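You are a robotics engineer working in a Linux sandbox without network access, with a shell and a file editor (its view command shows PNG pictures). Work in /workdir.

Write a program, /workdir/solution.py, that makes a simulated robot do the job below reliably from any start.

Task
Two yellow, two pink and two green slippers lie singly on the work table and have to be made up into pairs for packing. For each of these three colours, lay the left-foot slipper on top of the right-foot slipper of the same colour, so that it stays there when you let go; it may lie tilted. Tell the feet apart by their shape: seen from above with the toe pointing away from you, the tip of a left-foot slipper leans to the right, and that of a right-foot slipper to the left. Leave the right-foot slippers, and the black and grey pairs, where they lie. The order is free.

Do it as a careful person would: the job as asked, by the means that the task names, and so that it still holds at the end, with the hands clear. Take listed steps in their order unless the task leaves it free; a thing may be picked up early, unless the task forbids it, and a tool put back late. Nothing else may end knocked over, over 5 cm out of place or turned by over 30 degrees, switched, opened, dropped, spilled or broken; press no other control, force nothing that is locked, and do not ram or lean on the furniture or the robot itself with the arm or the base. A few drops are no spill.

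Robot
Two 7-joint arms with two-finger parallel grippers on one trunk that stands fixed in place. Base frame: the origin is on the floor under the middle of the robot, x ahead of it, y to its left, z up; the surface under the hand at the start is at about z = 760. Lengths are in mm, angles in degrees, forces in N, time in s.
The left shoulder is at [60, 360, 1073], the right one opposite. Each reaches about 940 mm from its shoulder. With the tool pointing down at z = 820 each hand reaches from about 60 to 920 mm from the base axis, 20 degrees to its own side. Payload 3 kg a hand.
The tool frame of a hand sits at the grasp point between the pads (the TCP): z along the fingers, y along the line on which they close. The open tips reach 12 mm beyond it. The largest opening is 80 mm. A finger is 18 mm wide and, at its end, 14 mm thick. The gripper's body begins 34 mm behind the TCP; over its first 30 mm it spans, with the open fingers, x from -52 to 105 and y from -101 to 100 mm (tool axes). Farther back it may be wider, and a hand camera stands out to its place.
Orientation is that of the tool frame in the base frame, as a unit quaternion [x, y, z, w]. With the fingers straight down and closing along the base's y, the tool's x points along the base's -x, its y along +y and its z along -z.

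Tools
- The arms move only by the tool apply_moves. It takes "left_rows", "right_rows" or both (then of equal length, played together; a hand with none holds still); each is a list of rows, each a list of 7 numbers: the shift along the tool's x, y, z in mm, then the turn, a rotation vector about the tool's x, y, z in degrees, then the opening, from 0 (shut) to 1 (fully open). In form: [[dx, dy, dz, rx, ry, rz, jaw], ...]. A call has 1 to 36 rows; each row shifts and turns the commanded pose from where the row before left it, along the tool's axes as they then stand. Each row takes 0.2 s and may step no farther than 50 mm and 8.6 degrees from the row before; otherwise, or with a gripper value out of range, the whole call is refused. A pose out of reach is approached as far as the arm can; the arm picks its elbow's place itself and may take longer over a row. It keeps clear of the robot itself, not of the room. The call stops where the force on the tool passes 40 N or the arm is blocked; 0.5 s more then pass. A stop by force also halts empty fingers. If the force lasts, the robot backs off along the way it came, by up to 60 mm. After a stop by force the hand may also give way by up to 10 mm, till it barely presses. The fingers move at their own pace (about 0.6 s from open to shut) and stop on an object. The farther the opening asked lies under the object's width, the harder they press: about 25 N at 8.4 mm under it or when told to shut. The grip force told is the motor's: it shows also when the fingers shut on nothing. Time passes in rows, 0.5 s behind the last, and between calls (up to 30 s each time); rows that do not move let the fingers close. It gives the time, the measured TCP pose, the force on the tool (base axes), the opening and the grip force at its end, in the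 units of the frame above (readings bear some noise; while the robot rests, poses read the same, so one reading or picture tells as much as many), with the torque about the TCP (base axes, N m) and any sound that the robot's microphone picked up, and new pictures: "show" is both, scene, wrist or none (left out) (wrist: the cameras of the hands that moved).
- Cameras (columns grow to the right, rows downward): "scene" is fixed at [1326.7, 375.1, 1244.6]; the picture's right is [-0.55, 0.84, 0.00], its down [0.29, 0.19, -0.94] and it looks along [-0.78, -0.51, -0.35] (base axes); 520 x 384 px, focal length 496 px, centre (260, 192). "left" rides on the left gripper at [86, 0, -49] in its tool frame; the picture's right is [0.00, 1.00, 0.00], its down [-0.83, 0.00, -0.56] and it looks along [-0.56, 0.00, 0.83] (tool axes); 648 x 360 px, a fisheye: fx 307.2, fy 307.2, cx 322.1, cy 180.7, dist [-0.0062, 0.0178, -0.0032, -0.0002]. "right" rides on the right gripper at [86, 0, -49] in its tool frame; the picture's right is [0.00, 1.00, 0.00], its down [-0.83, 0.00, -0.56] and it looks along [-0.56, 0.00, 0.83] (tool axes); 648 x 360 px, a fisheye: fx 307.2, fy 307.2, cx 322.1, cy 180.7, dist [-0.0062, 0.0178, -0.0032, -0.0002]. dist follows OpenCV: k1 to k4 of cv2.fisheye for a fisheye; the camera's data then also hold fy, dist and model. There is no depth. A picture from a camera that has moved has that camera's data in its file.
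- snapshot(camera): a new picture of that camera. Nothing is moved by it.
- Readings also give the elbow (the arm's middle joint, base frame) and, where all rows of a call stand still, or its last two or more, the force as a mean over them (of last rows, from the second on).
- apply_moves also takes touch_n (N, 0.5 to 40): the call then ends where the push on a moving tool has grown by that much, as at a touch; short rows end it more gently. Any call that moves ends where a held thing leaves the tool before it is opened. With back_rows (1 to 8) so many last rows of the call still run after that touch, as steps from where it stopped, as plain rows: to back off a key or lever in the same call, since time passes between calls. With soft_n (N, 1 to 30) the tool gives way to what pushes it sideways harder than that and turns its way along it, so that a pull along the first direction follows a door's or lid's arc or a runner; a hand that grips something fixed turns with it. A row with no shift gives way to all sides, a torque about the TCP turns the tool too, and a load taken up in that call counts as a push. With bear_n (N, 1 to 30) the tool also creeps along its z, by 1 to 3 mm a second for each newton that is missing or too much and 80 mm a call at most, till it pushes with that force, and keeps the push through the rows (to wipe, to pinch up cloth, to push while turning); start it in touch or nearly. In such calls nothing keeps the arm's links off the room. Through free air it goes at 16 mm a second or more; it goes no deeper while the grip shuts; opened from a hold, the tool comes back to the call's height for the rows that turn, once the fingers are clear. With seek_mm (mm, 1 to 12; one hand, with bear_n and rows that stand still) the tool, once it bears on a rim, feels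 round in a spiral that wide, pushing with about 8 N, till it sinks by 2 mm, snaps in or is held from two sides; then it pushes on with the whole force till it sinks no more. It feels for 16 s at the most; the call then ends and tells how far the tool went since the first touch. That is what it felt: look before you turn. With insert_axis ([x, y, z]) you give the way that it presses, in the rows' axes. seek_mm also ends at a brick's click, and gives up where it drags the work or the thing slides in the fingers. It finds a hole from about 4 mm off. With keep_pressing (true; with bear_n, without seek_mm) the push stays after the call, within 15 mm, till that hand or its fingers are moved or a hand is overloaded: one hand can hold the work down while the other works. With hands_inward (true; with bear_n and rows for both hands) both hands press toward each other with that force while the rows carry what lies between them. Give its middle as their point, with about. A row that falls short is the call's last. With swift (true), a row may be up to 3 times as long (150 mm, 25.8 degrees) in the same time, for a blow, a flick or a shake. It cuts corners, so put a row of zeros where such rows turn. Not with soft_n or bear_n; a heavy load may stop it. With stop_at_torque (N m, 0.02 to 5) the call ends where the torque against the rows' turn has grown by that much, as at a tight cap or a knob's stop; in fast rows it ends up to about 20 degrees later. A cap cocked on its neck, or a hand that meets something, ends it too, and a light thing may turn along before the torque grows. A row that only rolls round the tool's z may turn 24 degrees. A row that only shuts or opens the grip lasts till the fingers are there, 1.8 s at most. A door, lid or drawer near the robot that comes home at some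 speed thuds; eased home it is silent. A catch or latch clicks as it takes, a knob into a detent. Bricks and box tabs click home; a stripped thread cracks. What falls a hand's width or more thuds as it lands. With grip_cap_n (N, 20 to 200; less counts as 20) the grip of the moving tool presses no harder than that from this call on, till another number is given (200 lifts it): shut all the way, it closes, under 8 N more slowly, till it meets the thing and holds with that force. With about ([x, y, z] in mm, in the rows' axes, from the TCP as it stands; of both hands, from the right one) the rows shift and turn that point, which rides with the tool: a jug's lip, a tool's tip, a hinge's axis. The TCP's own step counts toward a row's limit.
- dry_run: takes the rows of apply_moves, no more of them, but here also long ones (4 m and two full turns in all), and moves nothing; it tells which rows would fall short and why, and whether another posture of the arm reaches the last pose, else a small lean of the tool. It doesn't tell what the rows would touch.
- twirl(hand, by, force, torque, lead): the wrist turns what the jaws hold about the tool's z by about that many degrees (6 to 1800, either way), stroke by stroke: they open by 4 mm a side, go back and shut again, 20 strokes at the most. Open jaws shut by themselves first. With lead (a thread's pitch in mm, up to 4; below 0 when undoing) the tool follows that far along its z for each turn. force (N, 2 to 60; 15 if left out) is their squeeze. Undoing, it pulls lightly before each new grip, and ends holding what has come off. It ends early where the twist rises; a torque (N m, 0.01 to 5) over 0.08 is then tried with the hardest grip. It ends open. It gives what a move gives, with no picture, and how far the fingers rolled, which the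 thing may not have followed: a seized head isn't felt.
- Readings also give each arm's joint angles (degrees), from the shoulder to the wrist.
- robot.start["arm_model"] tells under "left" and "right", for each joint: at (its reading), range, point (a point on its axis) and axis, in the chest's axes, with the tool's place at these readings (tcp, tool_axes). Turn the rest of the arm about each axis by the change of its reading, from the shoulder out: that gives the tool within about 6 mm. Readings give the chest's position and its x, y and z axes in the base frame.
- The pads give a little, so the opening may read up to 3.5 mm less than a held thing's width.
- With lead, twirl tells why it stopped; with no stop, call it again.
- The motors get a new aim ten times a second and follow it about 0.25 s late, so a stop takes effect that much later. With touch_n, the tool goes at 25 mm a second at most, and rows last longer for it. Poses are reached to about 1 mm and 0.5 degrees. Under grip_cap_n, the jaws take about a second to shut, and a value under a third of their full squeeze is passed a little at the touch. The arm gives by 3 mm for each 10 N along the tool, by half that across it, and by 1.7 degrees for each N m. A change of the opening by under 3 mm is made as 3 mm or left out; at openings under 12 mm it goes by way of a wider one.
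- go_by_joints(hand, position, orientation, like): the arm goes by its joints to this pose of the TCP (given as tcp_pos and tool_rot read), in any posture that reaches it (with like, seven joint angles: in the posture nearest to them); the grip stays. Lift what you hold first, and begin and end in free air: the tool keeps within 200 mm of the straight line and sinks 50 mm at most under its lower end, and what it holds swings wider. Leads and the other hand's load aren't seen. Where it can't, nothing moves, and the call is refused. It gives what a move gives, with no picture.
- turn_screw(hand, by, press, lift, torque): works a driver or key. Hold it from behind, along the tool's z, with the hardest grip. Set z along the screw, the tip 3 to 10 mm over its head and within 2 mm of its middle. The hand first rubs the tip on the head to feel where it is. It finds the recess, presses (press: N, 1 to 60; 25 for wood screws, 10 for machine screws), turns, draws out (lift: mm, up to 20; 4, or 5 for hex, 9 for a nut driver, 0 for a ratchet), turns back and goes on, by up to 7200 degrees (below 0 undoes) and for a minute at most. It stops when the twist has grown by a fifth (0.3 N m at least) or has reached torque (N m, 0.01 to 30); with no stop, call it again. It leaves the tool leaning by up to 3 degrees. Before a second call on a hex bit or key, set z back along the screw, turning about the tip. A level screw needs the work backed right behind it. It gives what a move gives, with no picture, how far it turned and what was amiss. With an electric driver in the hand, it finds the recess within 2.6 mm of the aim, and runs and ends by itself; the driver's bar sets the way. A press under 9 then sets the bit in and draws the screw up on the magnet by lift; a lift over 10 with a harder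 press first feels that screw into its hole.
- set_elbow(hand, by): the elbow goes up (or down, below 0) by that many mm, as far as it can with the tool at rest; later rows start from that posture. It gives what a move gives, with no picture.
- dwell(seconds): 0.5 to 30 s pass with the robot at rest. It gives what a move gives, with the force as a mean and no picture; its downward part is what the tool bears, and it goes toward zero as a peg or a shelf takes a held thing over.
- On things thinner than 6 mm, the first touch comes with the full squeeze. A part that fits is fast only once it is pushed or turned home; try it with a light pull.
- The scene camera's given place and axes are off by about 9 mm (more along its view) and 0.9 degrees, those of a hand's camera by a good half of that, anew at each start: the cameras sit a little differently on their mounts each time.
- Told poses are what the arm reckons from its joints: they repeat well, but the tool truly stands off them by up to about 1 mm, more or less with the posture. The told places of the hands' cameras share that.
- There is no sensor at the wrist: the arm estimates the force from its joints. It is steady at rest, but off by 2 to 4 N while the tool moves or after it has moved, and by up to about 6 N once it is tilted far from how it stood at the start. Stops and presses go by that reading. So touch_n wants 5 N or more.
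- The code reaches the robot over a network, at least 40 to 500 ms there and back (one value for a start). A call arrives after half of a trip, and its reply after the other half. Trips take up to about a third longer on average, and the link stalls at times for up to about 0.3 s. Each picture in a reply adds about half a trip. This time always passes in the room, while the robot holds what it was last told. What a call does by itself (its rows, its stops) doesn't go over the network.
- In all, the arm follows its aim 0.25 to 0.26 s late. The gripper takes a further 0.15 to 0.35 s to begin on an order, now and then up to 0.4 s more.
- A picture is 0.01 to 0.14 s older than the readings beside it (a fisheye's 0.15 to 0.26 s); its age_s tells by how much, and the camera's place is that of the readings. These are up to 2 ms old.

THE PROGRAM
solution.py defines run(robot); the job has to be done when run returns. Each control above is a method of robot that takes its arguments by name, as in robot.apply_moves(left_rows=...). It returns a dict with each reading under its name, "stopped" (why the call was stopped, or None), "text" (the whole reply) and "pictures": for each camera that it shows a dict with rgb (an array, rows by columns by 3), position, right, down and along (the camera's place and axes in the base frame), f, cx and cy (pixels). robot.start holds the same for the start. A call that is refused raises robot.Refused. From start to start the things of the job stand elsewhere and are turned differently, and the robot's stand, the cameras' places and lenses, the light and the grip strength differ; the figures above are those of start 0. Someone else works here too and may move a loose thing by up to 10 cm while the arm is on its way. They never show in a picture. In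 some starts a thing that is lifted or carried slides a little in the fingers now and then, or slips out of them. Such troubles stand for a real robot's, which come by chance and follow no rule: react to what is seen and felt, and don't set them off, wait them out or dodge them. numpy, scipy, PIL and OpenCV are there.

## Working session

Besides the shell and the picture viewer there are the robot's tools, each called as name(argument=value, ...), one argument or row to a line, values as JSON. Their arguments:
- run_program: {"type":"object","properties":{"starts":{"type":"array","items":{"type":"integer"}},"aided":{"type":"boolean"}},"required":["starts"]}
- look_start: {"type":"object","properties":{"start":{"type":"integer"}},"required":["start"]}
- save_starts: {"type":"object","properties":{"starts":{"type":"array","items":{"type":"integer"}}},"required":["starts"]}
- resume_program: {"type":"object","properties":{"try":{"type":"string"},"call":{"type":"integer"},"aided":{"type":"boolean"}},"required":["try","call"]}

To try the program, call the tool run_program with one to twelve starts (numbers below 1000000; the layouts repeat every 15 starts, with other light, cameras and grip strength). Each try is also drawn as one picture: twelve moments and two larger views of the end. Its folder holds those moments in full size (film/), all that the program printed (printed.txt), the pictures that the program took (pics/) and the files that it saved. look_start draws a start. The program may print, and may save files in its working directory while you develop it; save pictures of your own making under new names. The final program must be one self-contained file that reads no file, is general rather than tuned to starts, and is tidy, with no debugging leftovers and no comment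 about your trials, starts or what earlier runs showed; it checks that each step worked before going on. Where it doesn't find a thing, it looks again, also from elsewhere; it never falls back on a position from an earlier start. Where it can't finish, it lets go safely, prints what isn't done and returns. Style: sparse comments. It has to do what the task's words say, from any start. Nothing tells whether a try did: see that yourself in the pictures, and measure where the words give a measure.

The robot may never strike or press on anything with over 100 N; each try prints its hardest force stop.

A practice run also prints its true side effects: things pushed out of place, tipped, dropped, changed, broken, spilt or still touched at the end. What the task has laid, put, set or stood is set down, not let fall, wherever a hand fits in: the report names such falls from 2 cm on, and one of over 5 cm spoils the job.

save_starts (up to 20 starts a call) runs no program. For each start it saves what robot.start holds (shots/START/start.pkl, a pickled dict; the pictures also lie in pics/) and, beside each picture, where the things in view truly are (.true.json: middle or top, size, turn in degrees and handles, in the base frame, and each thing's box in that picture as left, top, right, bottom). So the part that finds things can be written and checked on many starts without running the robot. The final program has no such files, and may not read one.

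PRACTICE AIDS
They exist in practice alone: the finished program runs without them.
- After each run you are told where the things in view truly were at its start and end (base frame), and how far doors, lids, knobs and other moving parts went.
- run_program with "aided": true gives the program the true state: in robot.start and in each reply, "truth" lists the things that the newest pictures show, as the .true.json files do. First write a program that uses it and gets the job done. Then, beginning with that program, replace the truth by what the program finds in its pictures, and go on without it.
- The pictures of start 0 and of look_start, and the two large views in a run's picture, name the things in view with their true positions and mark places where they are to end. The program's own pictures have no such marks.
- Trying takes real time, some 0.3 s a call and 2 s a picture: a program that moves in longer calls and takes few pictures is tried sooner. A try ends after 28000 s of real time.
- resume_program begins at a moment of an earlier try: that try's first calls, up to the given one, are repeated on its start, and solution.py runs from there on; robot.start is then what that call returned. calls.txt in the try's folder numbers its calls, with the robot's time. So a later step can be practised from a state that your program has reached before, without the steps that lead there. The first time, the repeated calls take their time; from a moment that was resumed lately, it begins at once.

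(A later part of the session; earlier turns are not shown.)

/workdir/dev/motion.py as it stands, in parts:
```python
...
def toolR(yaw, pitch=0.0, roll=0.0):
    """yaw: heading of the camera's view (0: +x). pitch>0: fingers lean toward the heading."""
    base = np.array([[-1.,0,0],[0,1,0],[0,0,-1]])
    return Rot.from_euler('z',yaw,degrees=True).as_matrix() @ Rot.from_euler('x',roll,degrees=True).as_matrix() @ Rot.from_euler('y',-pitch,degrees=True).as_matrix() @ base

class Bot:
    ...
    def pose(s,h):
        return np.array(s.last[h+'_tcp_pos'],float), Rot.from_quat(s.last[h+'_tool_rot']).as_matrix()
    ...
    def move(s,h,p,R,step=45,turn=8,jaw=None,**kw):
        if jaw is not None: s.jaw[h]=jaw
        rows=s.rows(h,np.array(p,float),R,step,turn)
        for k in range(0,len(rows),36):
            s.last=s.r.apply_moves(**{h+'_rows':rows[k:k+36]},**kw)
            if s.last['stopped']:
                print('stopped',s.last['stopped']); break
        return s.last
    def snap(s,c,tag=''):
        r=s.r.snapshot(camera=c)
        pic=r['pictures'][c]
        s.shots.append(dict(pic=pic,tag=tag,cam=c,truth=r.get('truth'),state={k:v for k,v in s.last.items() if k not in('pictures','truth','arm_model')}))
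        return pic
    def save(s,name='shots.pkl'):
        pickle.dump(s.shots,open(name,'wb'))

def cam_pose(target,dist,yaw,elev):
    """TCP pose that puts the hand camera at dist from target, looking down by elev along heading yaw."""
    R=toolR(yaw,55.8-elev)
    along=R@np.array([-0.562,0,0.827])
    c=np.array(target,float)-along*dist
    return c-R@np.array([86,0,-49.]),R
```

run_program(
  starts=[0],
  aided=true,
)

```text
start 0: the program ran to its end; ended at 41 s after 44 calls; force stops 0; side effects: none; picture: runs/002_start0/film.png
truly, at the start (base frame, mm): yellow left-foot slipper middle [512.0, -94.0, 798.0], turned -86.0 degrees; yellow right-foot slipper middle [475.0, -198.0, 798.0], turned -90.0 degrees; pink left-foot slipper middle [440.0, 158.0, 796.0], turned -89.0 degrees; pink right-foot slipper middle [410.0, 42.0, 796.0], turned -86.0 degrees; green left-foot slipper middle [783.0, 4.0, 800.0], turned -89.0 degrees; green right-foot slipper middle [832.0, -167.0, 800.0], turned -94.0 degrees; loop tie middle [505.0, -398.0, 782.0]; loop tie middle [505.0, -399.0, 783.0]; loop tie middle [501.0, -404.0, 783.0]; loop tie middle [507.0, -391.0, 778.0]; loop tie middle [503.0, -386.0, 776.0]; loop tie middle [499.0, -408.0, 783.0]; loop tie middle [500.0, -410.0, 783.0]; loop tie middle [499.0, -414.0, 782.0]; loop tie middle [496.0, -418.0, 782.0]; clear plastic bag middle [513.0, -421.0, 777.0]
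truly, at the end (base frame, mm): yellow left-foot slipper middle [512.0, -94.0, 798.0], turned -86.0 degrees; yellow right-foot slipper middle [475.0, -198.0, 798.0], turned -90.0 degrees; pink left-foot slipper middle [440.0, 158.0, 796.0], turned -89.0 degrees; pink right-foot slipper middle [410.0, 42.0, 796.0], turned -86.0 degrees; green left-foot slipper middle [783.0, 4.0, 800.0], turned -89.0 degrees; green right-foot slipper middle [832.0, -167.0, 800.0], turned -94.0 degrees; loop tie middle [503.0, -386.0, 776.0]; loop tie middle [507.0, -391.0, 778.0]; loop tie middle [505.0, -398.0, 782.0]; loop tie middle [505.0, -399.0, 783.0]; loop tie middle [501.0, -404.0, 783.0]; loop tie middle [499.0, -408.0, 783.0]; loop tie middle [500.0, -410.0, 783.0]; tie bundle middle [497.0, -406.0, 772.0]; loop tie middle [499.0, -414.0, 782.0]; loop tie middle [496.0, -418.0, 782.0]
12]
left_opening: 80.0
left_finger_force: 0.1
left_joint angles: [0.5, -30.5, -5.5, 136.9, -2.7, 73.4, -3.6]
left_elbow: [-30.0, 369.0, 1387.0]
right_tcp_pos: [524.5, -292.1, 1105.8]
right_tool_rot: [0.0, 1.0, 0.0, 0.0]
right_wrist_force: [0.2, 0.0, 0.2]
right_torque: [0.01, -0.11, -0.06]
right_opening: 80.0
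right_finger_force: 0.0
right_joint angles: [4.2, -14.9, 3.8, 129.7, 1.1, 65.2, 7.4]
right_elbow: [57.9, -355.0, 1399.9]
left joints allow a turn about the tool's z of: [260.0, -180.0]
chest position: [0.1, -0.0, 1073.1]
chest axes: [[1.0, 0.0, 0.0001], [0.0, 1.0, 0.0001], [-0.0001, -0.0001, 1.0]]
0 90 [555.59347168 -94.         986.10209948] every row is in reach
[555.1 -93.8 987.4] [13.3, 27.4, 12.3, 92.0, 8.4, 92.5, 24.0]
0 70 [487.6036962  -94.         989.48707813] every row is in reach
[488.3 -95.  988. ] [15.7, 4.8, 14.0, 123.7, 6.6, 64.0, 26.0]
0 50 [435.41040533 -94.         954.09459069] every row is in reach
[434.3 -93.6 954.6] [18.5, -6.9, 17.9, 146.9, -2.3, 34.9, 38.0]
30 50 [ 445.67146535 -132.29479734  954.09459069] every row is in reach
[ 446.6 -132.   954.4] [20.0, -8.7, 10.8, 149.5, 3.4, 33.3, -2.2]
60 50 [ 473.70520266 -160.32853465  954.09459069] every row is in reach
[ 473.6 -161.   953.8] [20.8, -6.5, 4.4, 146.8, 6.6, 35.2, -40.1]
90 90 [512.         -50.40723844 956.10550468] every row is in reach
[512.9 -50.2 955.5] [31.6, 21.7, 12.2, 106.4, -28.9, 79.8, -33.3]
90 60 [ 512.         -136.80031341  956.31784053] every row is in reach
[ 511.3 -137.1  957.3] [17.0, 2.4, 10.2, 133.5, -5.8, 46.1, -58.7]
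90 45 [ 512.         -177.09405754  939.74353216] every row is in reach
[ 512.4 -176.4  939.2] [12.7, 0.4, 7.4, 140.7, 17.4, 36.6, -83.6]
120 50 [ 550.29479734 -160.32853465  954.09459069] every row is in reach
[ 549.4 -161.   954.7] [12.7, 6.1, 8.2, 129.5, 6.6, 45.4, -104.0]
45 90 [ 542.8255742   -63.1744258  1006.09982935] every row is in reach
[ 543.7  -63.7 1005.1] [30.1, 29.1, 4.8, 85.5, -7.8, 99.5, -8.4]
-30 55 [457.93217995 -62.78392954 960.16441075] every row is in reach
[458.1 -62.1 960.6] [34.4, 0.1, 2.5, 136.5, -0.7, 42.8, 67.3]
-60 55 [480.78392954 -39.93217995 960.16441075] every row is in reach
[480.9 -40.1 960. ] [35.0, 5.5, 2.4, 129.2, -1.6, 46.0, 98.8]
-90 60 [512.         -51.19968659 956.31784053] every row is in reach
[512.3 -51.2 956.4] [33.5, 7.4, 0.1, 128.2, 5.0, 41.8, 119.7]
-90 90 [ 512.         -137.59276156  956.10550468] every row is in reach
[ 511.6 -137.3  956.3] [22.4, 0.5, -2.7, 139.6, 54.0, 41.1, 67.2]
```

```bash
cd /workdir; ls runs/002_start0 runs/002_start0/pics | head -70; head -30 runs/002_start0/printed.txt; python3 -c "
import pickle,numpy as np,cv2
S=pickle.load(open('runs/002_start0/shots.pkl','rb'))
ims=[s['pic']['rgb'][:,:,::-1] for s in S]
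print(S[0]['truth'])
cv2.imwrite('tmp/a.png',np.vstack([np.hstack([ims[i] for i in r]) for r in [(0,2),(3,4),(5,7),(12,13)]]))
"
```

```text
runs/002_start0:
calls.txt
film
film.png
pics
printed.txt
shots.pkl
solution.py

runs/002_start0/pics:
000_left.json
000_left.png
000_right.json
000_right.png
000_scene.json
000_scene.png
001_right.json
001_right.png
005_right.json
005_right.png
009_right.json
009_right.png
012_right.json
012_right.png
016_right.json
016_right.png
019_right.json
019_right.png
023_right.json
023_right.png
026_right.json
026_right.png
029_right.json
029_right.png
033_right.json
033_right.png
037_right.json
037_right.png
040_right.json
040_right.png
044_right.json
044_right.png
047_right.json
047_right.png
051_right.json
051_right.png
dict_keys(['stopped', 'text', 'taken', 'truth', 'pictures'])
taken
t: 2.2
left_tcp_pos: [449.2, 400.5, 1150.0]
left_tool_rot: [0.001, 1.0, -0.002, 0.001]
left_wrist_force: [0.9, -0.7, 0.5]
left_torque: [0.02, 0.0, -0.12]
left_opening: 80.0
left_finger_force: 0.1
left_joint angles: [0.5, -30.5, -5.5, 136.9, -2.7, 73.4, -3.6]
left_elbow: [-30.0, 369.0, 1387.0]
right_tcp_pos: [524.5, -292.1, 1105.8]
right_tool_rot: [0.0, 1.0, 0.0, 0.0]
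right_wrist_force: [0.2, 0.0, 0.2]
right_torque: [0.01, -0.11, -0.06]
right_opening: 80.0
right_finger_force: 0.0
right_joint angles: [4.2, -14.9, 3.8, 129.7, 1.1, 65.2, 7.4]
right_elbow: [57.9, -355.0, 1399.9]
left joints allow a turn about the tool's z of: [260.0, -180.0]
chest position: [0.1, -0.0, 1073.1]
chest axes: [[1.0, 0.0, 0.0001], [0.0, 1.0, 0.0001], [-0.0001, -0.0001, 1.0]]
0 90 [555.59347168 -94.         986.10209948] every row is in reach
[555.1 -93.8 987.4] [13.3, 27.4, 12.3, 92.0, 8.4, 92.5, 24.0]
0 70 [487.6036962  -94.         989.48707813] every row is in reach
[488.3 -95.  988. ] [15.7, 4.8, 14.0, 123.7, 6.6, 64.0, 26.0]
0 50 [435.41040533 -94.         954.09459069] every row is in reach
[434.3 -93.6 954.6] [18.5, -6.9, 17.9, 146.9, -2.3, 34.9, 38.0]
30 50 [ 445.67146535 -132.29479734  954.09459069] every row is in reach
[ 446.6 -132.   954.4] [20.0, -8.7, 10.8, 149.5, 3.4, 33.3, -2.2]
[{'name': 'yellow left-foot slipper', 'centre': [512.0, -94.0, 798.0], 'size': [101.0, 254.0, 76.0], 'yaw': -86.0, 'tilt': 0, 'foot_top_z': [760.0, 836.0]}, {'name': 'yellow right-foot slipper', 'centre': [475.0, -198.0, 798.0], 'size': [101.0, 254.0, 76.0], 'yaw': -90.0, 'tilt': 0, 'foot_top_z': [760.0, 836.0]}, {'name': 'pink left-foot slipper', 'centre': [440.0, 158.0, 796.0], 'size': [95.0, 240.0, 71.0], 'yaw': -89.0, 'tilt': 0, 'foot_top_z': [760.0, 831.0]}, {'name': 'pink right-foot slipper', 'centre': [410.0, 42.0, 796.0], 'size': [95.0, 240.0, 71.0], 'yaw': -86.0, 'tilt': 0, 'foot_top_z': [760.0, 831.0]}, {'name': 'green left-foot slipper', 'centre': [783.0, 4.0, 800.0], 'size': [106.0, 267.0, 79.0], 'yaw': -89.0, 'tilt': 0, 'foot_top_z': [760.0, 839.0]}, {'name': 'green right-foot slipper', 'centre': [832.0, -167.0, 800.0], 'size': [106.0, 267.0, 79.0], 'yaw':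 -94.0, 'tilt': 0, 'foot_top_z': [760.0, 841.0]}, {'name': 'loop tie', 'centre': [503.0, -386.0, 776.0], 'corners': [[656.0, -407.0, 761.0], [349.0, -382.0, 780.0], [349.0, -382.0, 780.0], [656.0, -407.0, 761.0]], 'top_z': 783.0}, {'name': 'loop tie', 'centre': [507.0, -391.0, 778.0], 'corners': [[659.0, -408.0, 761.0], [352.0, -380.0, 783.0], [352.0, -380.0, 783.0], [659.0, -408.0, 761.0]], 'top_z': 784.0}, {'name': 'loop tie', 'centre': [505.0, -398.0, 782.0], 'corners': [[657.0, -424.0, 779.0], [352.0, -381.0, 782.0], [352.0, -381.0, 782.0], [657.0, -424.0, 779.0]], 'top_z': 784.0}, {'name': 'loop tie', 'centre': [505.0, -399.0, 783.0], 'corners': [[657.0, -425.0, 780.0], [352.0, -382.0, 783.0], [352.0, -382.0, 783.0], [657.0, -425.0, 780.0]], 'top_z': 784.0}, {'name': 'loop tie', 'centre': [501.0, -404.0, 783.0], 'corners': [[653.0, -425.0, 781.0], [347.0, -387.0, 781.0], [347.0, -387.0, 781.0], [653.0, -425.0, 781.0]], 'top_z': 785.0}, {'name': 'loop tie', 'centre': [499.0, -408.0, 783.0], 'corners': [[652.0, -426.0, 781.0], [346.0, -395.0, 782.0], [346.0, -395.0, 782.0], [652.0, -426.0, 781.0]], 'top_z': 784.0}, {'name': 'loop tie', 'centre': [500.0, -410.0, 783.0], 'corners': [[653.0, -427.0, 781.0], [346.0, -397.0, 783.0], [346.0, -397.0, 783.0], [653.0, -427.0, 781.0]], 'top_z': 784.0}, {'name': 'tie bundle', 'centre': [497.0, -406.0, 772.0], 'corners': [[659.0, -426.0, 765.0], [374.0, -368.0, 776.0], [377.0, -442.0, 776.0], [641.0, -461.0, 779.0]], 'top_z': 784.0}, {'name': 'loop tie', 'centre': [499.0, -414.0, 782.0], 'corners': [[653.0, -428.0, 781.0], [345.0, -406.0, 783.0], [345.0, -406.0, 783.0], [653.0, -428.0, 781.0]], 'top_z': 784.0}, {'name': 'loop tie', 'centre': [496.0, -418.0, 782.0], 'corners': [[650.0, -428.0, 782.0], [342.0, -412.0, 782.0], [342.0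, -412.0, 782.0], [650.0, -428.0, 782.0]], 'top_z': 784.0}]
```

View /workdir/tmp/a.png

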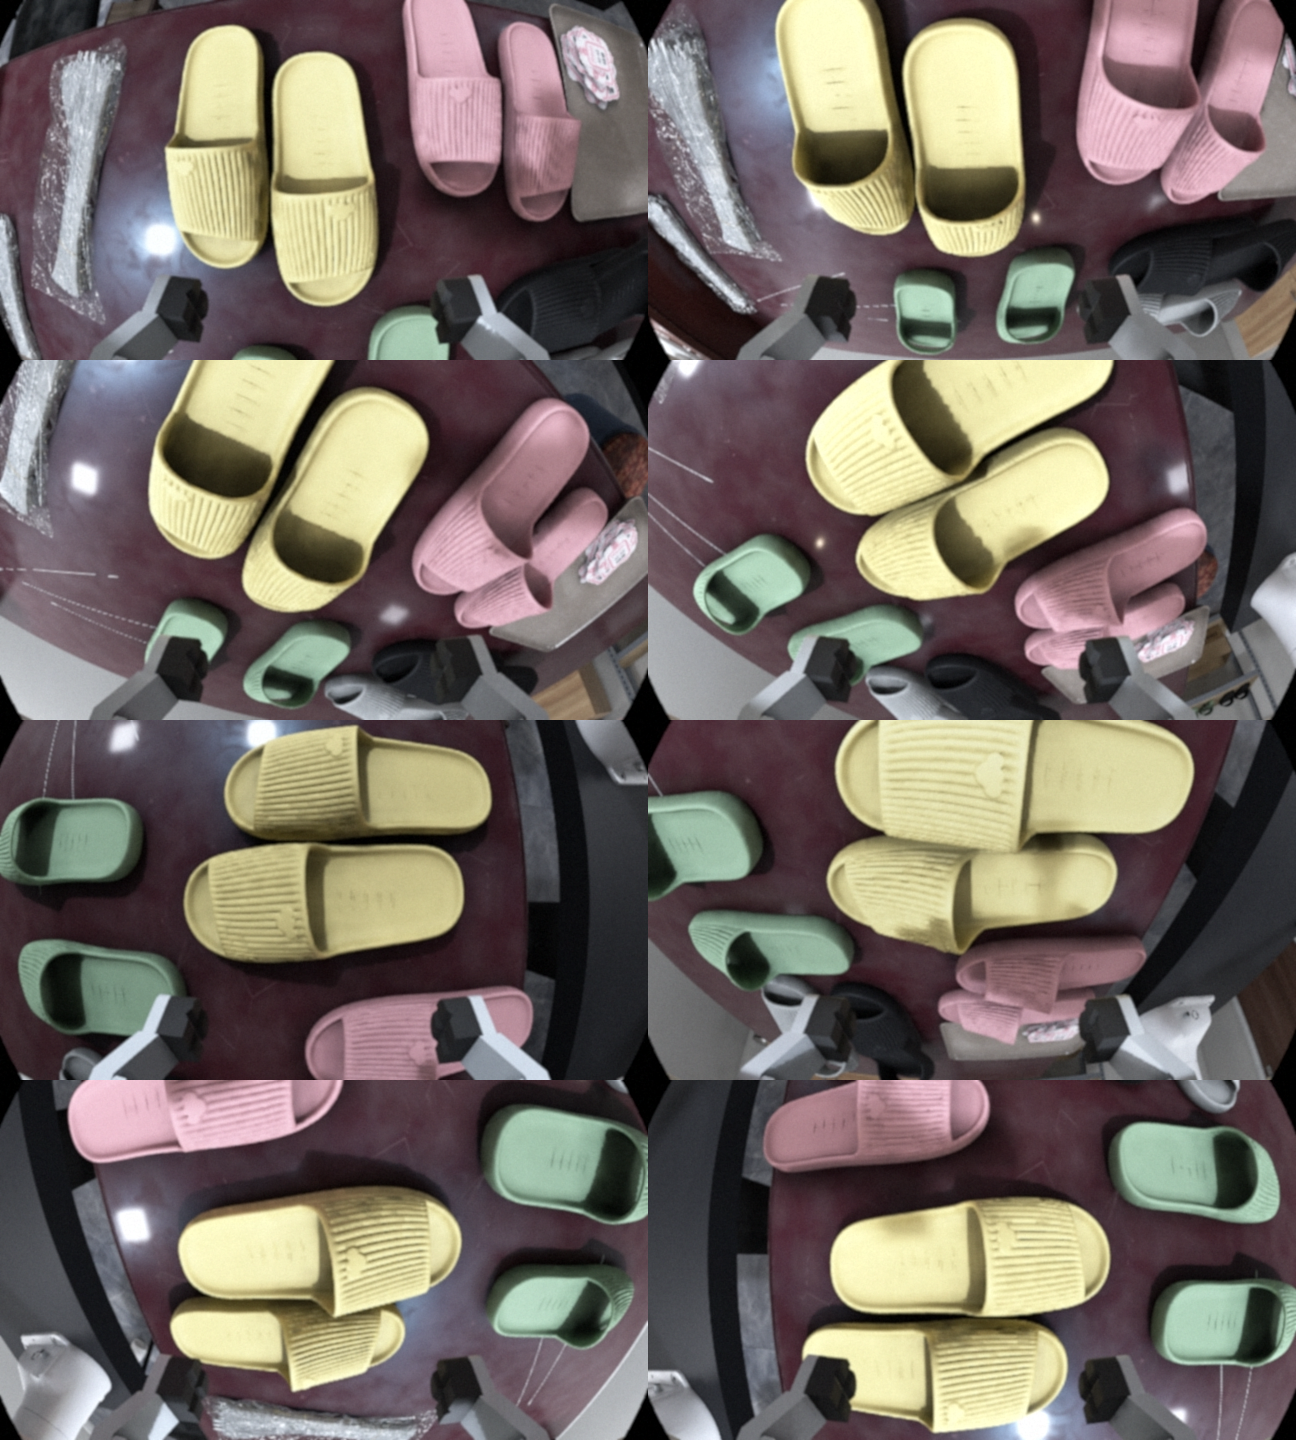

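```bash
cd /workdir; cat dev/motion.py > solution.py; cat >> solution.py <<'EOF'

def run(robot):
    b=Bot(robot)
    tr={t['name']:t for t in robot.start['truth']}
    print(list(tr))
    T=np.array([415,-206,795.])
    b.move('left',[450,400,1150],toolR(0))
    def view(T,yaw,elev,d,camz=None):
        p,R=cam_pose(T,d,yaw,elev)
        if camz is not None:
            c=p+R@np.array([86,0,-49.]); p[2]+=camz-c[2]
        q,R0=b.pose('right')
        b.move('right',[q[0],q[1],max(q[2],930)],R0)
        b.move('right',[p[0],p[1],max(p[2],930)],R)
        b.move('right',p,R)
        b.move('right',p,R,step=45)
        print(yaw,elev,p.round(),b.pose('right')[0],b.last['right_joint angles'])
        robot.dwell(seconds=0.5)
        b.snap('right',(yaw,elev))
    view(T,0,90,260); view(T,45,90,230); view(T,90,90,200); view(T,90,60,220); view(T,90,40,240); view(T,90,28,240,860)
    view(T,60,40,250); view(T,120,40,250); view(T,150,40,250); view(T,176,40,240);view(T,176,28,230,860); view(T,176,65,230)
    view(T,90,70,230); view(T,0,60,230); view(T,-45,60,230); view(T,-90,60,230); view(T,0,70,230)
    T=np.array([781,-70,795.])
    view(T,0,70,260); view(T,45,45,260); view(T,95,40,240); view(T,95,22,220,830);view(T,95,22,170,815); view(T,60,25,240,840); view(T,95,70,220)
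    b.save()
EOF
```

```text
(no output)
```

run_program(
  starts=[1],
  aided=true,
)

```text
start 1: the program ran to its end; ended at 205 s after 145 calls; force stops 0; side effects: none; picture: runs/003_start1/film.png
truly, at the start (base frame, mm): yellow left-foot slipper middle [506.0, -48.0, 798.0], turned -82.0 degrees; yellow right-foot slipper middle [415.0, -206.0, 798.0], turned 86.0 degrees; pink left-foot slipper middle [414.0, 198.0, 796.0], turned -85.0 degrees; pink right-foot slipper middle [426.0, 72.0, 796.0], turned -85.0 degrees; green left-foot slipper middle [768.0, 71.0, 800.0], turned -85.0 degrees; green right-foot slipper middle [781.0, -70.0, 800.0], turned -85.0 degrees; loop tie middle [523.0, -351.0, 782.0]; loop tie middle [523.0, -352.0, 783.0]; loop tie middle [524.0, -344.0, 778.0]; loop tie middle [521.0, -340.0, 776.0]; loop tie middle [519.0, -357.0, 783.0]; loop tie middle [518.0, -362.0, 783.0]; loop tie middle [519.0, -364.0, 783.0]; loop tie middle [519.0, -368.0, 782.0]; loop tie middle [516.0, -372.0, 782.0]; clear plastic bag middle [533.0, -374.0, 777.0]
truly, at the end (base frame, mm): yellow left-foot slipper middle [506.0, -48.0, 798.0], turned -82.0 degrees; yellow right-foot slipper middle [415.0, -206.0, 798.0], turned 86.0 degrees; pink left-foot slipper middle [414.0, 198.0, 796.0], turned -85.0 degrees; pink right-foot slipper middle [426.0, 72.0, 796.0], turned -85.0 degrees; green left-foot slipper middle [768.0, 71.0, 800.0], turned -85.0 degrees; green right-foot slipper middle [781.0, -70.0, 800.0], turned -85.0 degrees; loop tie middle [902.0, -190.0, 760.0]; loop tie middle [867.0, -268.0, 760.0]; loop tie middle [826.0, -354.0, 760.0]; black left-foot slipper middle [614.0, 407.0, 832.0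], turned 11.0 degrees; grey right-foot slipper middle [779.0, 293.0, 800.0], turned -178.0 degrees; beige tray middle [374.0, 379.0, 767.0], turned -85.0 degrees; hang tag middle [327.0, 351.0, 772.0], turned 109.0 degrees; hang tag middle [330.0, 334.0, 772.0], turned 70.0 degrees; hang tag middle [310.0, 337.0, 777.0], turned 91.0 degrees; hang tag middle [330.0, 326.0, 773.0], turned -119.0 degrees
['yellow left-foot slipper', 'yellow right-foot slipper', 'pink left-foot slipper', 'pink right-foot slipper', 'green left-foot slipper', 'green right-foot slipper', 'loop tie', 'clear plastic bag']
0 90 [ 459. -206.  966.] [ 459.2 -206.2  966.1] [11.0, 7.3, 5.9, 123.9, 8.9, 82.1, 13.1]
45 90 [ 446. -175.  936.] [ 445.1 -175.2  936.3] [17.3, 10.1, 12.4, 125.1, -10.7, 78.5, -9.3]
90 90 [ 415. -162.  906.] [ 415.7 -162.5  905.8] [21.5, 4.9, 17.5, 139.1, -30.5, 63.5, -29.9]
90 60 [ 415. -234.  930.] [ 415.1 -233.8  929.7] [17.4, -14.4, 3.4, 157.9, -5.0, 38.5, -65.0]
90 40 [ 415. -294.  926.] [ 414.7 -293.7  925.6] [22.5, -18.1, -17.1, 162.9, 18.8, 34.4, -99.9]
90 28 [ 415. -319.  857.] [ 414.6 -318.7  856.9] [33.1, -2.8, -32.8, 159.7, 51.9, 33.9, -136.1]
60 40 [ 367. -289.  932.] [ 367.6 -288.8  931.5] [-7.0, -32.6, 23.1, 173.6, 45.6, 34.2, -83.8]
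120 40 [ 463. -289.  932.] [ 462.7 -288.6  931.9] [-7.5, -7.0, 13.4, 148.4, 21.8, 47.2, -130.6]
150 40 [ 498. -254.  932.] [ 497.8 -253.8  932.2] [-4.7, 1.9, 15.2, 136.9, 11.8, 54.0, -147.7]
176 40 [ 503. -212.  926.] [ 502.1 -211.8  925.7] [-1.5, 6.5, 18.4, 131.9, 4.1, 56.8, -161.6]
176 28 [ 519. -213.  857.] [ 519.6 -212.8  856.8] [-1.7, 23.1, 17.0, 120.4, 2.8, 63.6, -162.2]
176 65 [ 435. -207.  941.] [ 435.1 -207.6  941.5] [1.2, -15.9, 23.6, 159.2, 3.8, 27.7, -154.7]
90 70 [ 415. -213.  943.] [ 415.5 -213.8  942.1] [-21.6, -19.1, 49.9, 153.3, 2.6, 45.7, -66.2]
0 60 [ 382. -206.  939.] [ 382.6 -204.9  939.3] [-26.1, -29.2, 54.9, 157.6, 34.0, 50.0, -0.6]
-45 60 [ 392. -183.  939.] [ 391.4 -183.4  939.3] [-32.9, -32.6, 63.4, 155.4, 44.1, 51.3, 39.6]
-90 60 [ 415. -173.  939.] [ 414.2 -173.1  938.2] [-42.5, -37.5, 72.6, 152.2, 53.1, 52.5, 78.4]
0 70 [ 408. -206.  943.] [ 408.4 -205.4  942.4] [-38.4, -19.6, 60.8, 147.7, 25.8, 58.7, 2.4]
0 70 [763. -70. 971.] [750.7 -74.5 968.7] [11.4, 69.3, 38.0, 26.2, -28.9, 102.3, 27.7]
45 45 [ 717. -134.  947.] [ 717.4 -134.8  946.6] [-23.2, 39.6, 48.4, 98.8, -32.3, 47.0, -8.3]
95 40 [ 789. -157.  926.] [ 788.5 -157.6  926. ] [-22.5, 60.8, 55.8, 72.1, -34.8, 64.4, -67.1]
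95 22 [ 790. -175.  837.] [ 789.9 -175.3  837.2] [-29.9, 74.4, 59.7, 73.6, -28.5, 54.9, -78.9]
95 22 [ 786. -129.  822.] [ 786.4 -128.9  822.4] [-24.8, 75.8, 58.2, 71.6, -28.2, 52.6, -76.8]
60 25 [ 722. -173.  842.] [ 720.8 -174.   842.2] [-34.0, 53.3, 48.4, 108.6, -32.4, 17.4, -34.9]
95 70 [781. -74. 933.] [782.1 -73.6 933.1] [10.0, 64.5, 36.4, 43.4, -45.3, 86.8, -58.6]
```

```bash
cd /workdir; python3 -c "
import pickle,numpy as np,cv2
S=pickle.load(open('runs/003_start1/shots.pkl','rb'))
ims=[s['pic']['rgb'][::-1,::-1,::-1] for s in S]
cv2.imwrite('tmp/a.png',np.vstack([np.hstack([ims[i] for i in r]) for r in [(2,5),(10,13),(20,22)]]))
"
```

```text
(no output)
```

View /workdir/tmp/a.png

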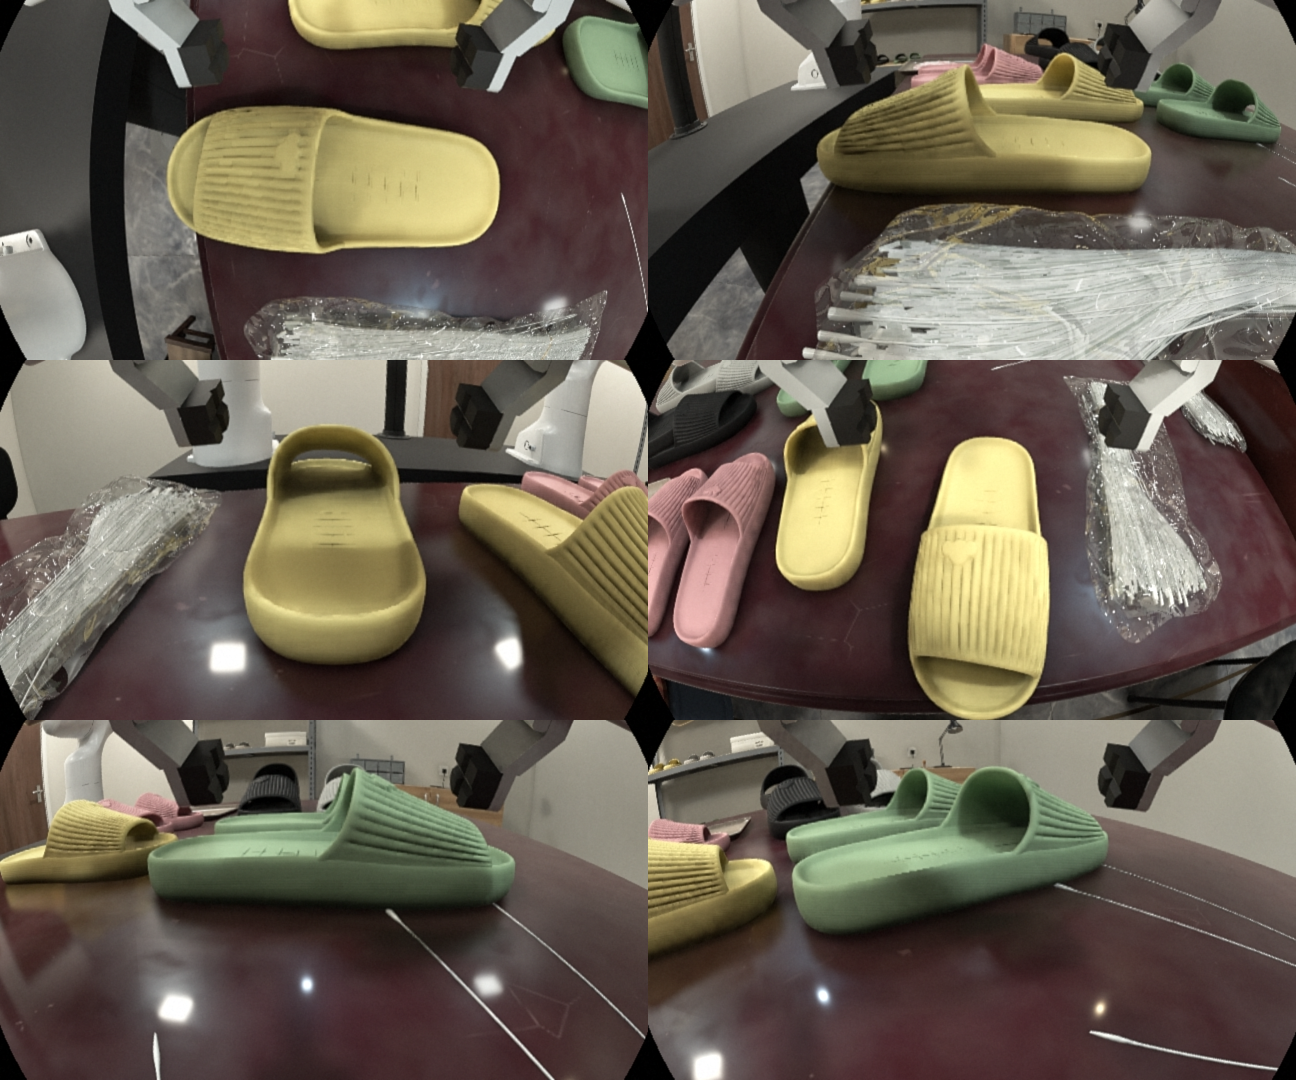

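```bash
cd /workdir; cat > dev/geo.py <<'EOF'
import numpy as np, cv2
from scipy.spatial.transform import Rotation as Rot
from scipy.interpolate import CubicSpline

def axes(pic):
    M=np.array([pic['right'],pic['down'],pic['along']],float)
    u,_,vt=np.linalg.svd(M); return u@vt
def project(pic,P,corr=None):
    Q=(P-pic['position'])@axes(pic).T
    if corr is not None:
        Q=Q@Rot.from_rotvec(corr[3:6],degrees=True).as_matrix().T+corr[:3]
    if pic.get('model')=='fisheye':
        r=np.hypot(Q[...,0],Q[...,1])+1e-9; th=np.arctan2(r,Q[...,2]); k=pic['dist']; t2=th*th
        s=th*(1+t2*(k[0]+t2*(k[1]+t2*(k[2]+t2*k[3]))))/r
    else: s=1/Q[...,2]
    return np.stack([pic['cx']+pic['f']*s*Q[...,0],pic['cy']+pic.get('fy',pic['f'])*s*Q[...,1]],-1)
def frame(t):
    a=np.radians(t['yaw']+90)
    return np.array([[np.cos(a),-np.sin(a),0],[np.sin(a),np.cos(a),0],[0,0,1]]),np.array([t['centre'][0],t['centre'][1],760.])
def ortho(pic,R,o,plane,val,r1,r2,k=4):
    a,b=np.meshgrid(np.arange(*r1,1/k),np.arange(*r2,1/k)[::-1])
    c=np.full_like(a,val)
    P={'uv':(a,b,c),'uw':(a,c,b),'vw':(c,a,b)}[plane]
    px=project(pic,np.stack(P,-1)@R.T+o).astype(np.float32)
    return cv2.remap(pic['rgb'][:,:,::-1],px[...,0],px[...,1],cv2.INTER_CUBIC)
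EOF
cat > dev/fitmodel.py <<'EOF'
import sys; sys.path.insert(0,'dev')
from geo import *
import pickle
from scipy.ndimage import map_coordinates, gaussian_filter
NO=20
ang=np.arange(NO)*2*np.pi/NO
def outline(rad,n):
    t=np.arange(n)*2*np.pi/n
    r=CubicSpline(np.append(ang,2*np.pi),np.append(rad,rad[0]),bc_type='periodic')(t)
    return np.stack([127*r*np.cos(t),50*r*np.sin(t)],-1)
P0=dict(rad=(np.abs(np.cos(ang))**3+np.abs(np.sin(ang))**3)**(-1/3)*0.97,
 rim=np.array([32.,30,29,29,29]), lift=np.array([1.,3.]), inset=np.array([6.,2.,1.5]),
 ur=np.array([-12.,-12.,6.]), uf=np.array([100.,92.,88.]), top=np.array([76.,64.,50.]), ex=np.array([0.75,0.75]), wall=np.array([2.,2.,2.]),skew=np.array([0.,0.]))
keys=list(P0); sizes=[len(P0[k]) for k in keys]
def pack(P): return np.concatenate([P[k] for k in keys])
def unpack(x):
    out={};i=0
    for k,s in zip(keys,sizes): out[k]=x[i:i+s]; i+=s
    return out
def grid(n,m,wrap,off):
    i,j=np.meshgrid(np.arange(n-1),np.arange(m if wrap else m-1),indexing='ij')
    j2=(j+1)%m
    return np.stack([i*m+j,i*m+j2,(i+1)*m+j2,(i+1)*m+j],-1).reshape(-1,4)+off
N=120;NS=25;NT=49
def mesh(P):
    o=outline(P['rad'],N); t=np.roll(o,-1,0)-np.roll(o,1,0); nrm=np.stack([t[:,1],-t[:,0]],-1); nrm/=np.linalg.norm(nrm,axis=1)[:,None]
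    u=o[:,0]
    rim=np.interp(u,[-127,-64,0,64,127],P['rim']); lo=P['lift'][0]*np.clip((-u-80)/47,0,1)**2+P['lift'][1]*np.clip((u-60)/67,0,1)**2
    rings=[]
    for f,ins in zip([0,0.12,0.3,0.5,0.7,0.88,1,1],[P['inset'][0],P['inset'][1],P['inset'][1]*0.2,0,P['inset'][2]*0.1,P['inset'][2]*0.5,P['inset'][2]+1.5,P['inset'][2]+4.5]):
        rings.append(np.c_[o-nrm*ins,lo+(rim-lo)*f])
    rings.append(np.c_[o-nrm*10,rim-7]); rings.append(np.c_[o[:,0]*0.9,o[:,1]*0,rim-7])
    sole=np.concatenate(rings)
    s=np.linspace(0,1,NS)[:,None]; th=np.linspace(0,np.pi,NT)[None]
    e=P['ex'][0]*(1-s)+P['ex'][1]*s
    c=np.sign(np.cos(th))*np.abs(np.cos(th))**e; h=np.abs(np.sin(th))**e
    side=(c+1)/2
    ur=(P['ur'][0]*side+P['ur'][1]*(1-side)); ur=ur+(P['ur'][2]-P['ur'][:2].mean())*(1-(1-h)**1.6)
    uf=(P['uf'][0]*side+P['uf'][1]*(1-side)); uf=uf+(P['uf'][2]-P['uf'][:2].mean())*h
    U=ur*(1-s)+uf*s
    L=o[1:N//2][::-1]; Rr=o[N//2+1:]
    uL=P['ur'][0]*(1-s)+P['uf'][0]*s; uR=P['ur'][1]*(1-s)+P['uf'][1]*s
    q=lambda a:a[0]*2*(s-.5)*(s-1)-4*a[1]*s*(s-1)+2*a[2]*s*(s-.5)
    vl=np.interp(uL,L[:,0],L[:,1])-q(P['wall']); vr=np.interp(uR,Rr[:,0],Rr[:,1])+q(P['wall'])
    V=vl*side+vr*(1-side)+(P['skew'][0]*(1-s)+P['skew'][1]*s)*h**2
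    base=np.interp(U,[-127,-64,0,64,127],P['rim'])-2
    W=base+(q(P['top'])-base)*h
    strap=np.stack([U,V,W],-1).reshape(-1,3)
    return np.concatenate([sole,strap])
F=np.concatenate([grid(10,N,True,0),grid(NS,NT,False,10*N)])
def sil(px,shape,K=3):
    m=np.zeros((shape[0]*K,shape[1]*K),np.uint8)
    q=np.round(((px+0.5)*K-0.5)*16).astype(np.int32)[F]
    for f in q: cv2.fillConvexPoly(m,f,1,8,4)
    return m
def field(rgb,col):
    x=gaussian_filter(rgb.astype(float),(0.6,0.6,0))+6
    r,g,b=x[...,0],x[...,1],x[...,2]
    if col=='yellow': m=(g/r>0.72)&(b/g<0.72)&(g/r<1.05)
    else: m=(g/r>1.08)&(g/b>1.1)
    m=cv2.morphologyEx(m.astype(np.uint8),cv2.MORPH_CLOSE,np.ones((3,3)))
    return m
if __name__=='__main__':
    views=[]
    for ri,run in enumerate(['runs/002_start0','runs/003_start1']):
        for i,s in enumerate(pickle.load(open(run+'/shots.pkl','rb'))):
            T={t['name']:t for t in s['truth']}
            names=['yellow left-foot slipper','yellow right-foot slipper'] if ri==0 else (['yellow right-foot slipper'] if i<17 else ['green right-foot slipper'])
            for n in names:
                views.append(dict(pic=s['pic'],t=T[n],n=n,ri=ri,other=T.get(n.replace('left','X').replace('right','left').replace('X','right')),img=gaussian_filter(s['pic']['rgb'].astype(float),(0.5,0.5,0)),mask=field(s['pic']['rgb'],n.split()[0])))
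    objs=sorted({(v['ri'],v['n']) for v in views})
    x=np.concatenate([pack(P0),np.zeros(12),np.zeros(3*len(objs))]); nP=len(pack(P0)); x0=x.copy()
    sig=np.concatenate([pack(dict(rad=np.full(NO,.3),rim=np.full(5,3),lift=[3,3],inset=[3,2,2],ur=[10,10,10],uf=[10,10,10],top=[1,10,10],ex=[.3,.3],wall=[3,3,3],skew=[3,3])),[3,3,3,.5,.5,.5]*2,[.3,.3,.3]*len(objs)])
    def place(V,t,d=np.zeros(3)):
        R,o=frame(t); R=Rot.from_euler('z',d[2],degrees=True).as_matrix()@R
        W=V*t['size'][1]/254*[1,1 if 'left' in t['name'] else -1,1]
        return W@R.T+o+[d[0],d[1],0]
    def pix(x,V,v):
        k=nP+12+3*objs.index((v['ri'],v['n']))
        return project(v['pic'],place(V,v['t'],x[k:k+3]),x[nP+6*v['ri']:nP+6*v['ri']+6])
    for it in range(9):
        V=mesh(unpack(x)); eps=sig*0.01
        Vs=[mesh(unpack(x+np.eye(len(x))[j]*eps[j])) if j<nP else V for j in range(len(x))]
        A=[];B=[]
        for v in views:
            px=pix(x,V,v); sh=v['mask'].shape; m=sil(px,sh)
            sd=(cv2.distanceTransform(1-m,2,5)-cv2.distanceTransform(m,2,5))/3
            sdg=gaussian_filter(sd,4); gy,gx=np.gradient(sdg)
            c=((px+.5)*3-.5)[:,::-1].T
            d=map_coordinates(sd,c,order=1,cval=-9)
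            ok=(d>-0.5)&(px[:,0]>15)&(px[:,0]<633)&(px[:,1]>10)&(px[:,1]<350)
            idx=np.nonzero(ok)[0]
            n=np.stack([map_coordinates(gx,c[:,idx],order=1),map_coordinates(gy,c[:,idx],order=1)],-1); n/=np.linalg.norm(n,axis=1)[:,None]+1e-9
            W=10 if it<3 else 4
            ts=np.arange(-W,W+.01,.5); S=px[idx,None]+n[:,None]*ts[None,:,None]
            mk=map_coordinates(v['mask'].astype(float),[S[...,1],S[...,0]],order=1,mode='nearest')
            good=(mk[:,:2].mean(1)>.8)&(mk[:,-2:].mean(1)<.2)
            off=mk.sum(1)*.5-W-.25
            if it>=3:
                col=np.stack([map_coordinates(v['img'][...,k],[S[...,1],S[...,0]],order=1,mode='nearest') for k in range(3)],-1)
                a=col[:,:3].mean(1);b=col[:,-3:].mean(1); f=np.clip(((col-b[:,None])*(a-b)[:,None]).sum(-1)/(((a-b)**2).sum(-1)[:,None]+1),0,1)
                off=f.sum(1)*.5-W-.25; good&=np.linalg.norm(a-b,axis=1)>25
            idx=idx[good];n=n[good];off=off[good]
            if len(idx)<5: continue
            J=np.stack([((pix(x+np.eye(len(x))[j]*eps[j],Vs[j][idx],v)-px[idx])*n).sum(1)/eps[j] for j in range(len(x))],1)
            w=1/np.sqrt(1+(off/(3 if it<3 else 1))**2)*0.3
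            A.append(J*w[:,None]);B.append(off*w); v['res']=np.median(np.abs(off)); v['px']=px
        A.append(np.diag(1/sig)); B.append((x0-x)/sig)
        x=x+np.linalg.lstsq(np.concatenate(A),np.concatenate(B),rcond=None)[0]
        print(it,np.mean([v.get('res',0) for v in views]),flush=True)
    np.set_printoptions(precision=3,suppress=True,linewidth=150)
    for k,val in unpack(x).items(): print(k,val)
    print(x[nP:]); V=mesh(unpack(x)); print(V.min(0),V.max(0))
    pickle.dump((x,[(v['pic'],pix(x,V,v)) for v in views]),open('tmp/fit.pkl','wb'))
EOF
time python3 dev/fitmodel.py
cat > dev/showfit.py <<'EOF'
from fitmodel import *
x,vs=pickle.load(open('tmp/fit.pkl','rb'))
out=[]
for i in [30,33,38,41,48,50]:
    pic,px=vs[i]; K=2
    im=cv2.resize(pic['rgb'][:,:,::-1],None,fx=K,fy=K,interpolation=cv2.INTER_CUBIC)
    q=((px+.5)*K-.5); m=sil(px,(360,648),K)
    cv2.drawContours(im,cv2.findContours(m,cv2.RETR_LIST,1)[0],-1,(255,0,0),1)
    st=q[10*N:].reshape(NS,NT,2)
    for c in (st[0],st[-1],q[7*N:8*N]):
        for p in c: cv2.circle(im,tuple(np.round(p).astype(int)),1,(0,0,255),-1)
    c=(q.min(0)+q.max(0))/2
    out.append(cv2.getRectSubPix(im,(800,480 ),tuple(c))[::-1,::-1])
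cv2.imwrite('tmp/a.png',np.vstack([np.hstack(out[i:i+2]) for i in (0,2,4)]))
EOF
python3 dev/showfit.py
```

```text
0 3.990734897172454
1 1.8335398971781192
2 1.6186913169695596
3 1.0086092080551698
4 0.8259368514309325
5 0.7710934572885914
6 0.746752986876177
7 0.7492690550285487
8 0.7338785873086783
rad [1.004 1.022 1.084 1.133 1.055 0.965 0.93  1.063 1.11  1.034 1.004 1.038 1.116 1.064 0.919 0.964 1.077 1.197 1.147 1.047]
rim [28.809 28.38  30.786 27.304 25.993]
lift [0.433 1.742]
inset [7.943 1.948 1.515]
ur [-5.715 -6.81  11.899]
uf [90.687 99.174 88.545]
top [75.981 59.771 47.52 ]
ex [0.823 1.035]
wall [0.885 1.663 1.964]
skew [-3.152 -3.418]
[ 0.986 -1.133  0.182 -0.025 -0.052  0.014 -2.946 -0.481  0.481  0.12  -0.601  0.385 -0.154  0.188  0.056 -0.031  0.031  0.091  0.4   -0.026  0.124
  0.237 -0.221 -0.169]
[-127.486  -51.389    0.   ] [127.704  50.15   75.981]
real	0m43.151s
user	0m42.282s
sys	0m1.899s
```

View /workdir/tmp/a.png

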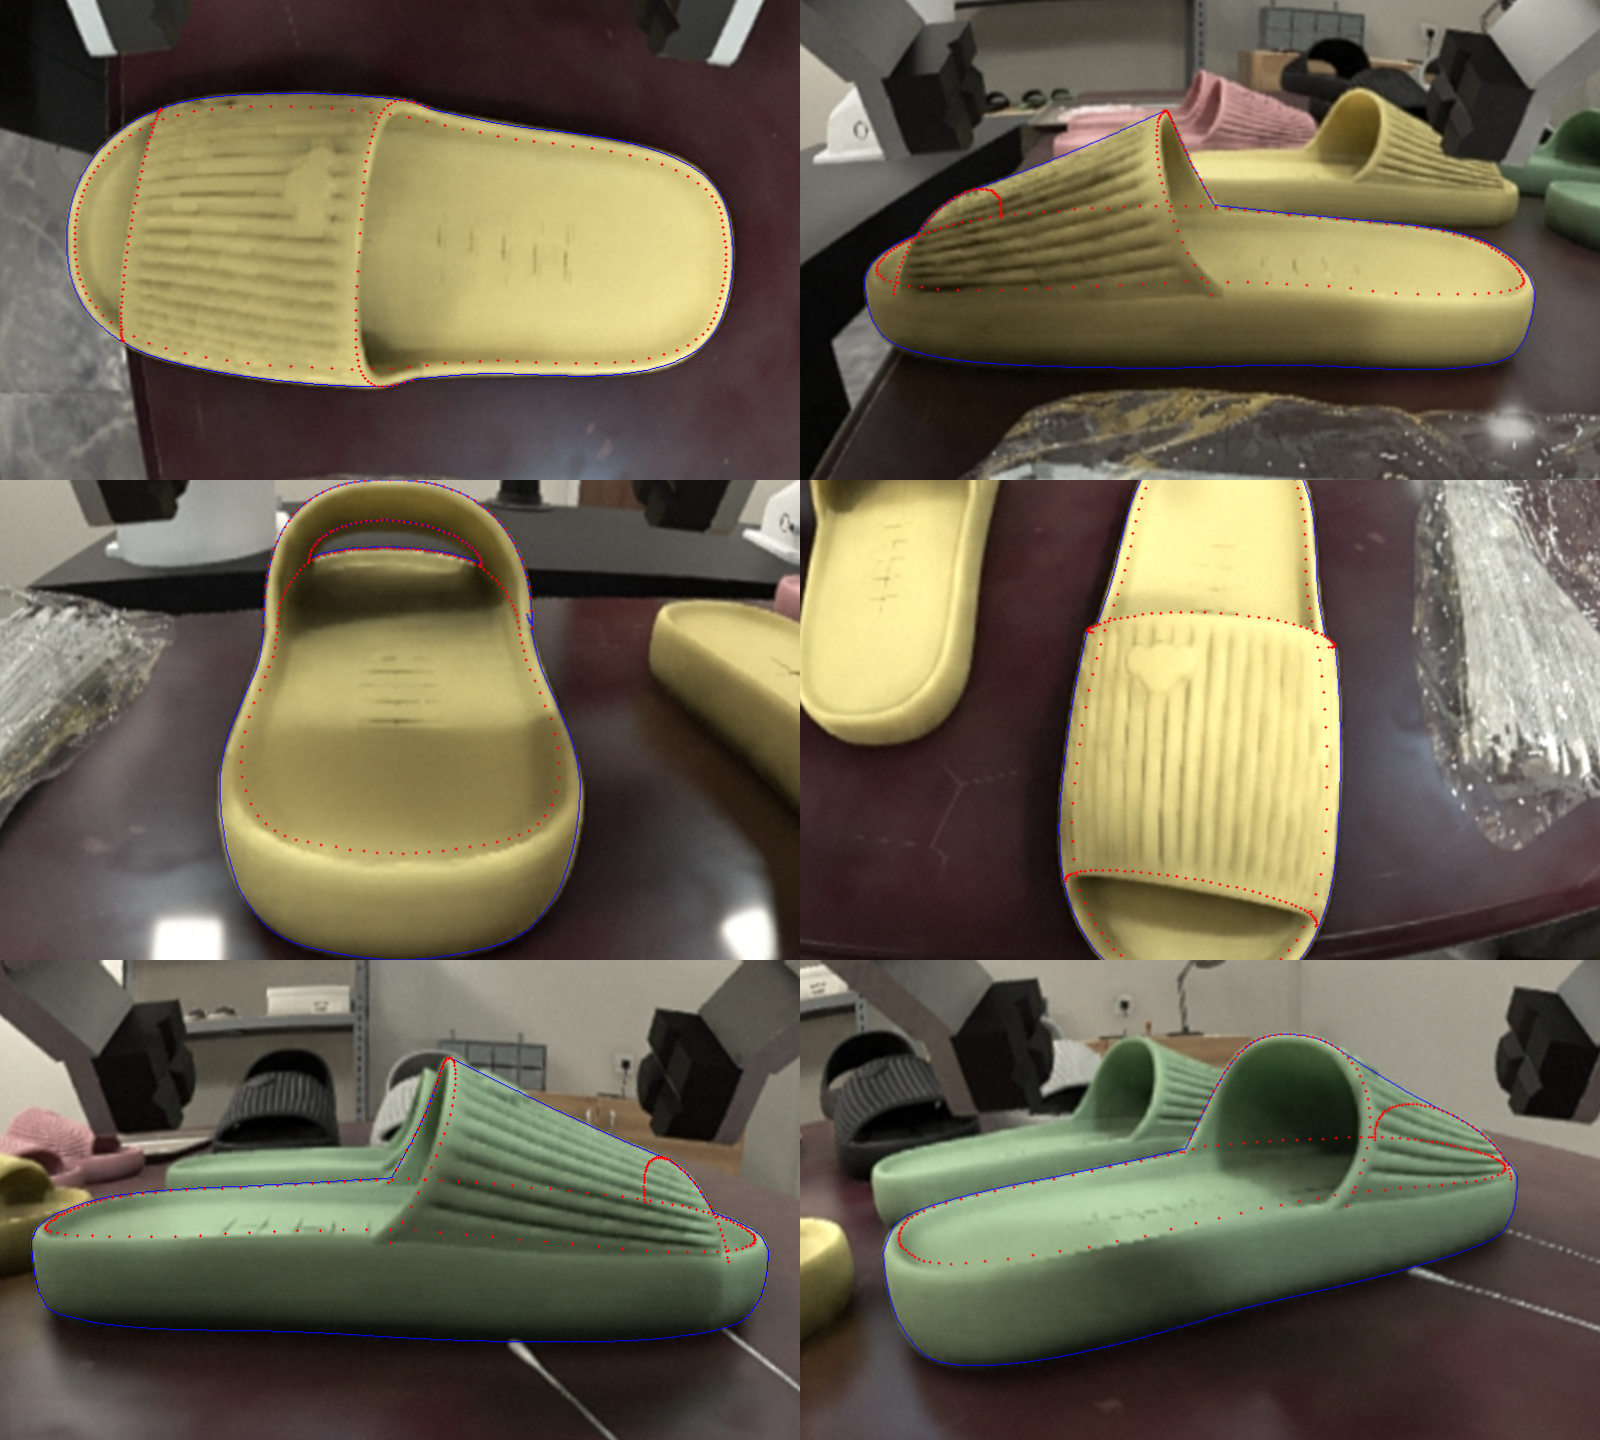

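```bash
cd /workdir; cp tmp/fit.pkl dev/fit_model.pkl; cat dev/motion.py > solution.py; cat >> solution.py <<'EOF'

def run(robot):
    b=Bot(robot)
    T=np.array([480,120,1000.])
    def look(yaw,d,dz=0,dx=0):
        R=toolR(yaw,45)
        c=T+[dx,-d,dz]
        p=c-R@np.array([86,0,-49.])
        b.move('right',p,R); b.move('right',p,R); robot.dwell(seconds=0.5)
        b.last=robot.dwell(seconds=0.5)
        b.snap('right')
    b.move('left',T,toolR(0))
    look(90,330,40); look(90,330,80)
    b.move('left',T,toolR(-90))
    look(90,300,40); look(90,230,10)
    b.move('left',T,toolR(-90),jaw=0.1); robot.dwell(seconds=1)
    look(90,230,10)
    b.move('left',T,toolR(-180),jaw=0.1)
    look(90,330,40); look(90,330,0)
    b.save()
EOF
```

```text
(no output)
```

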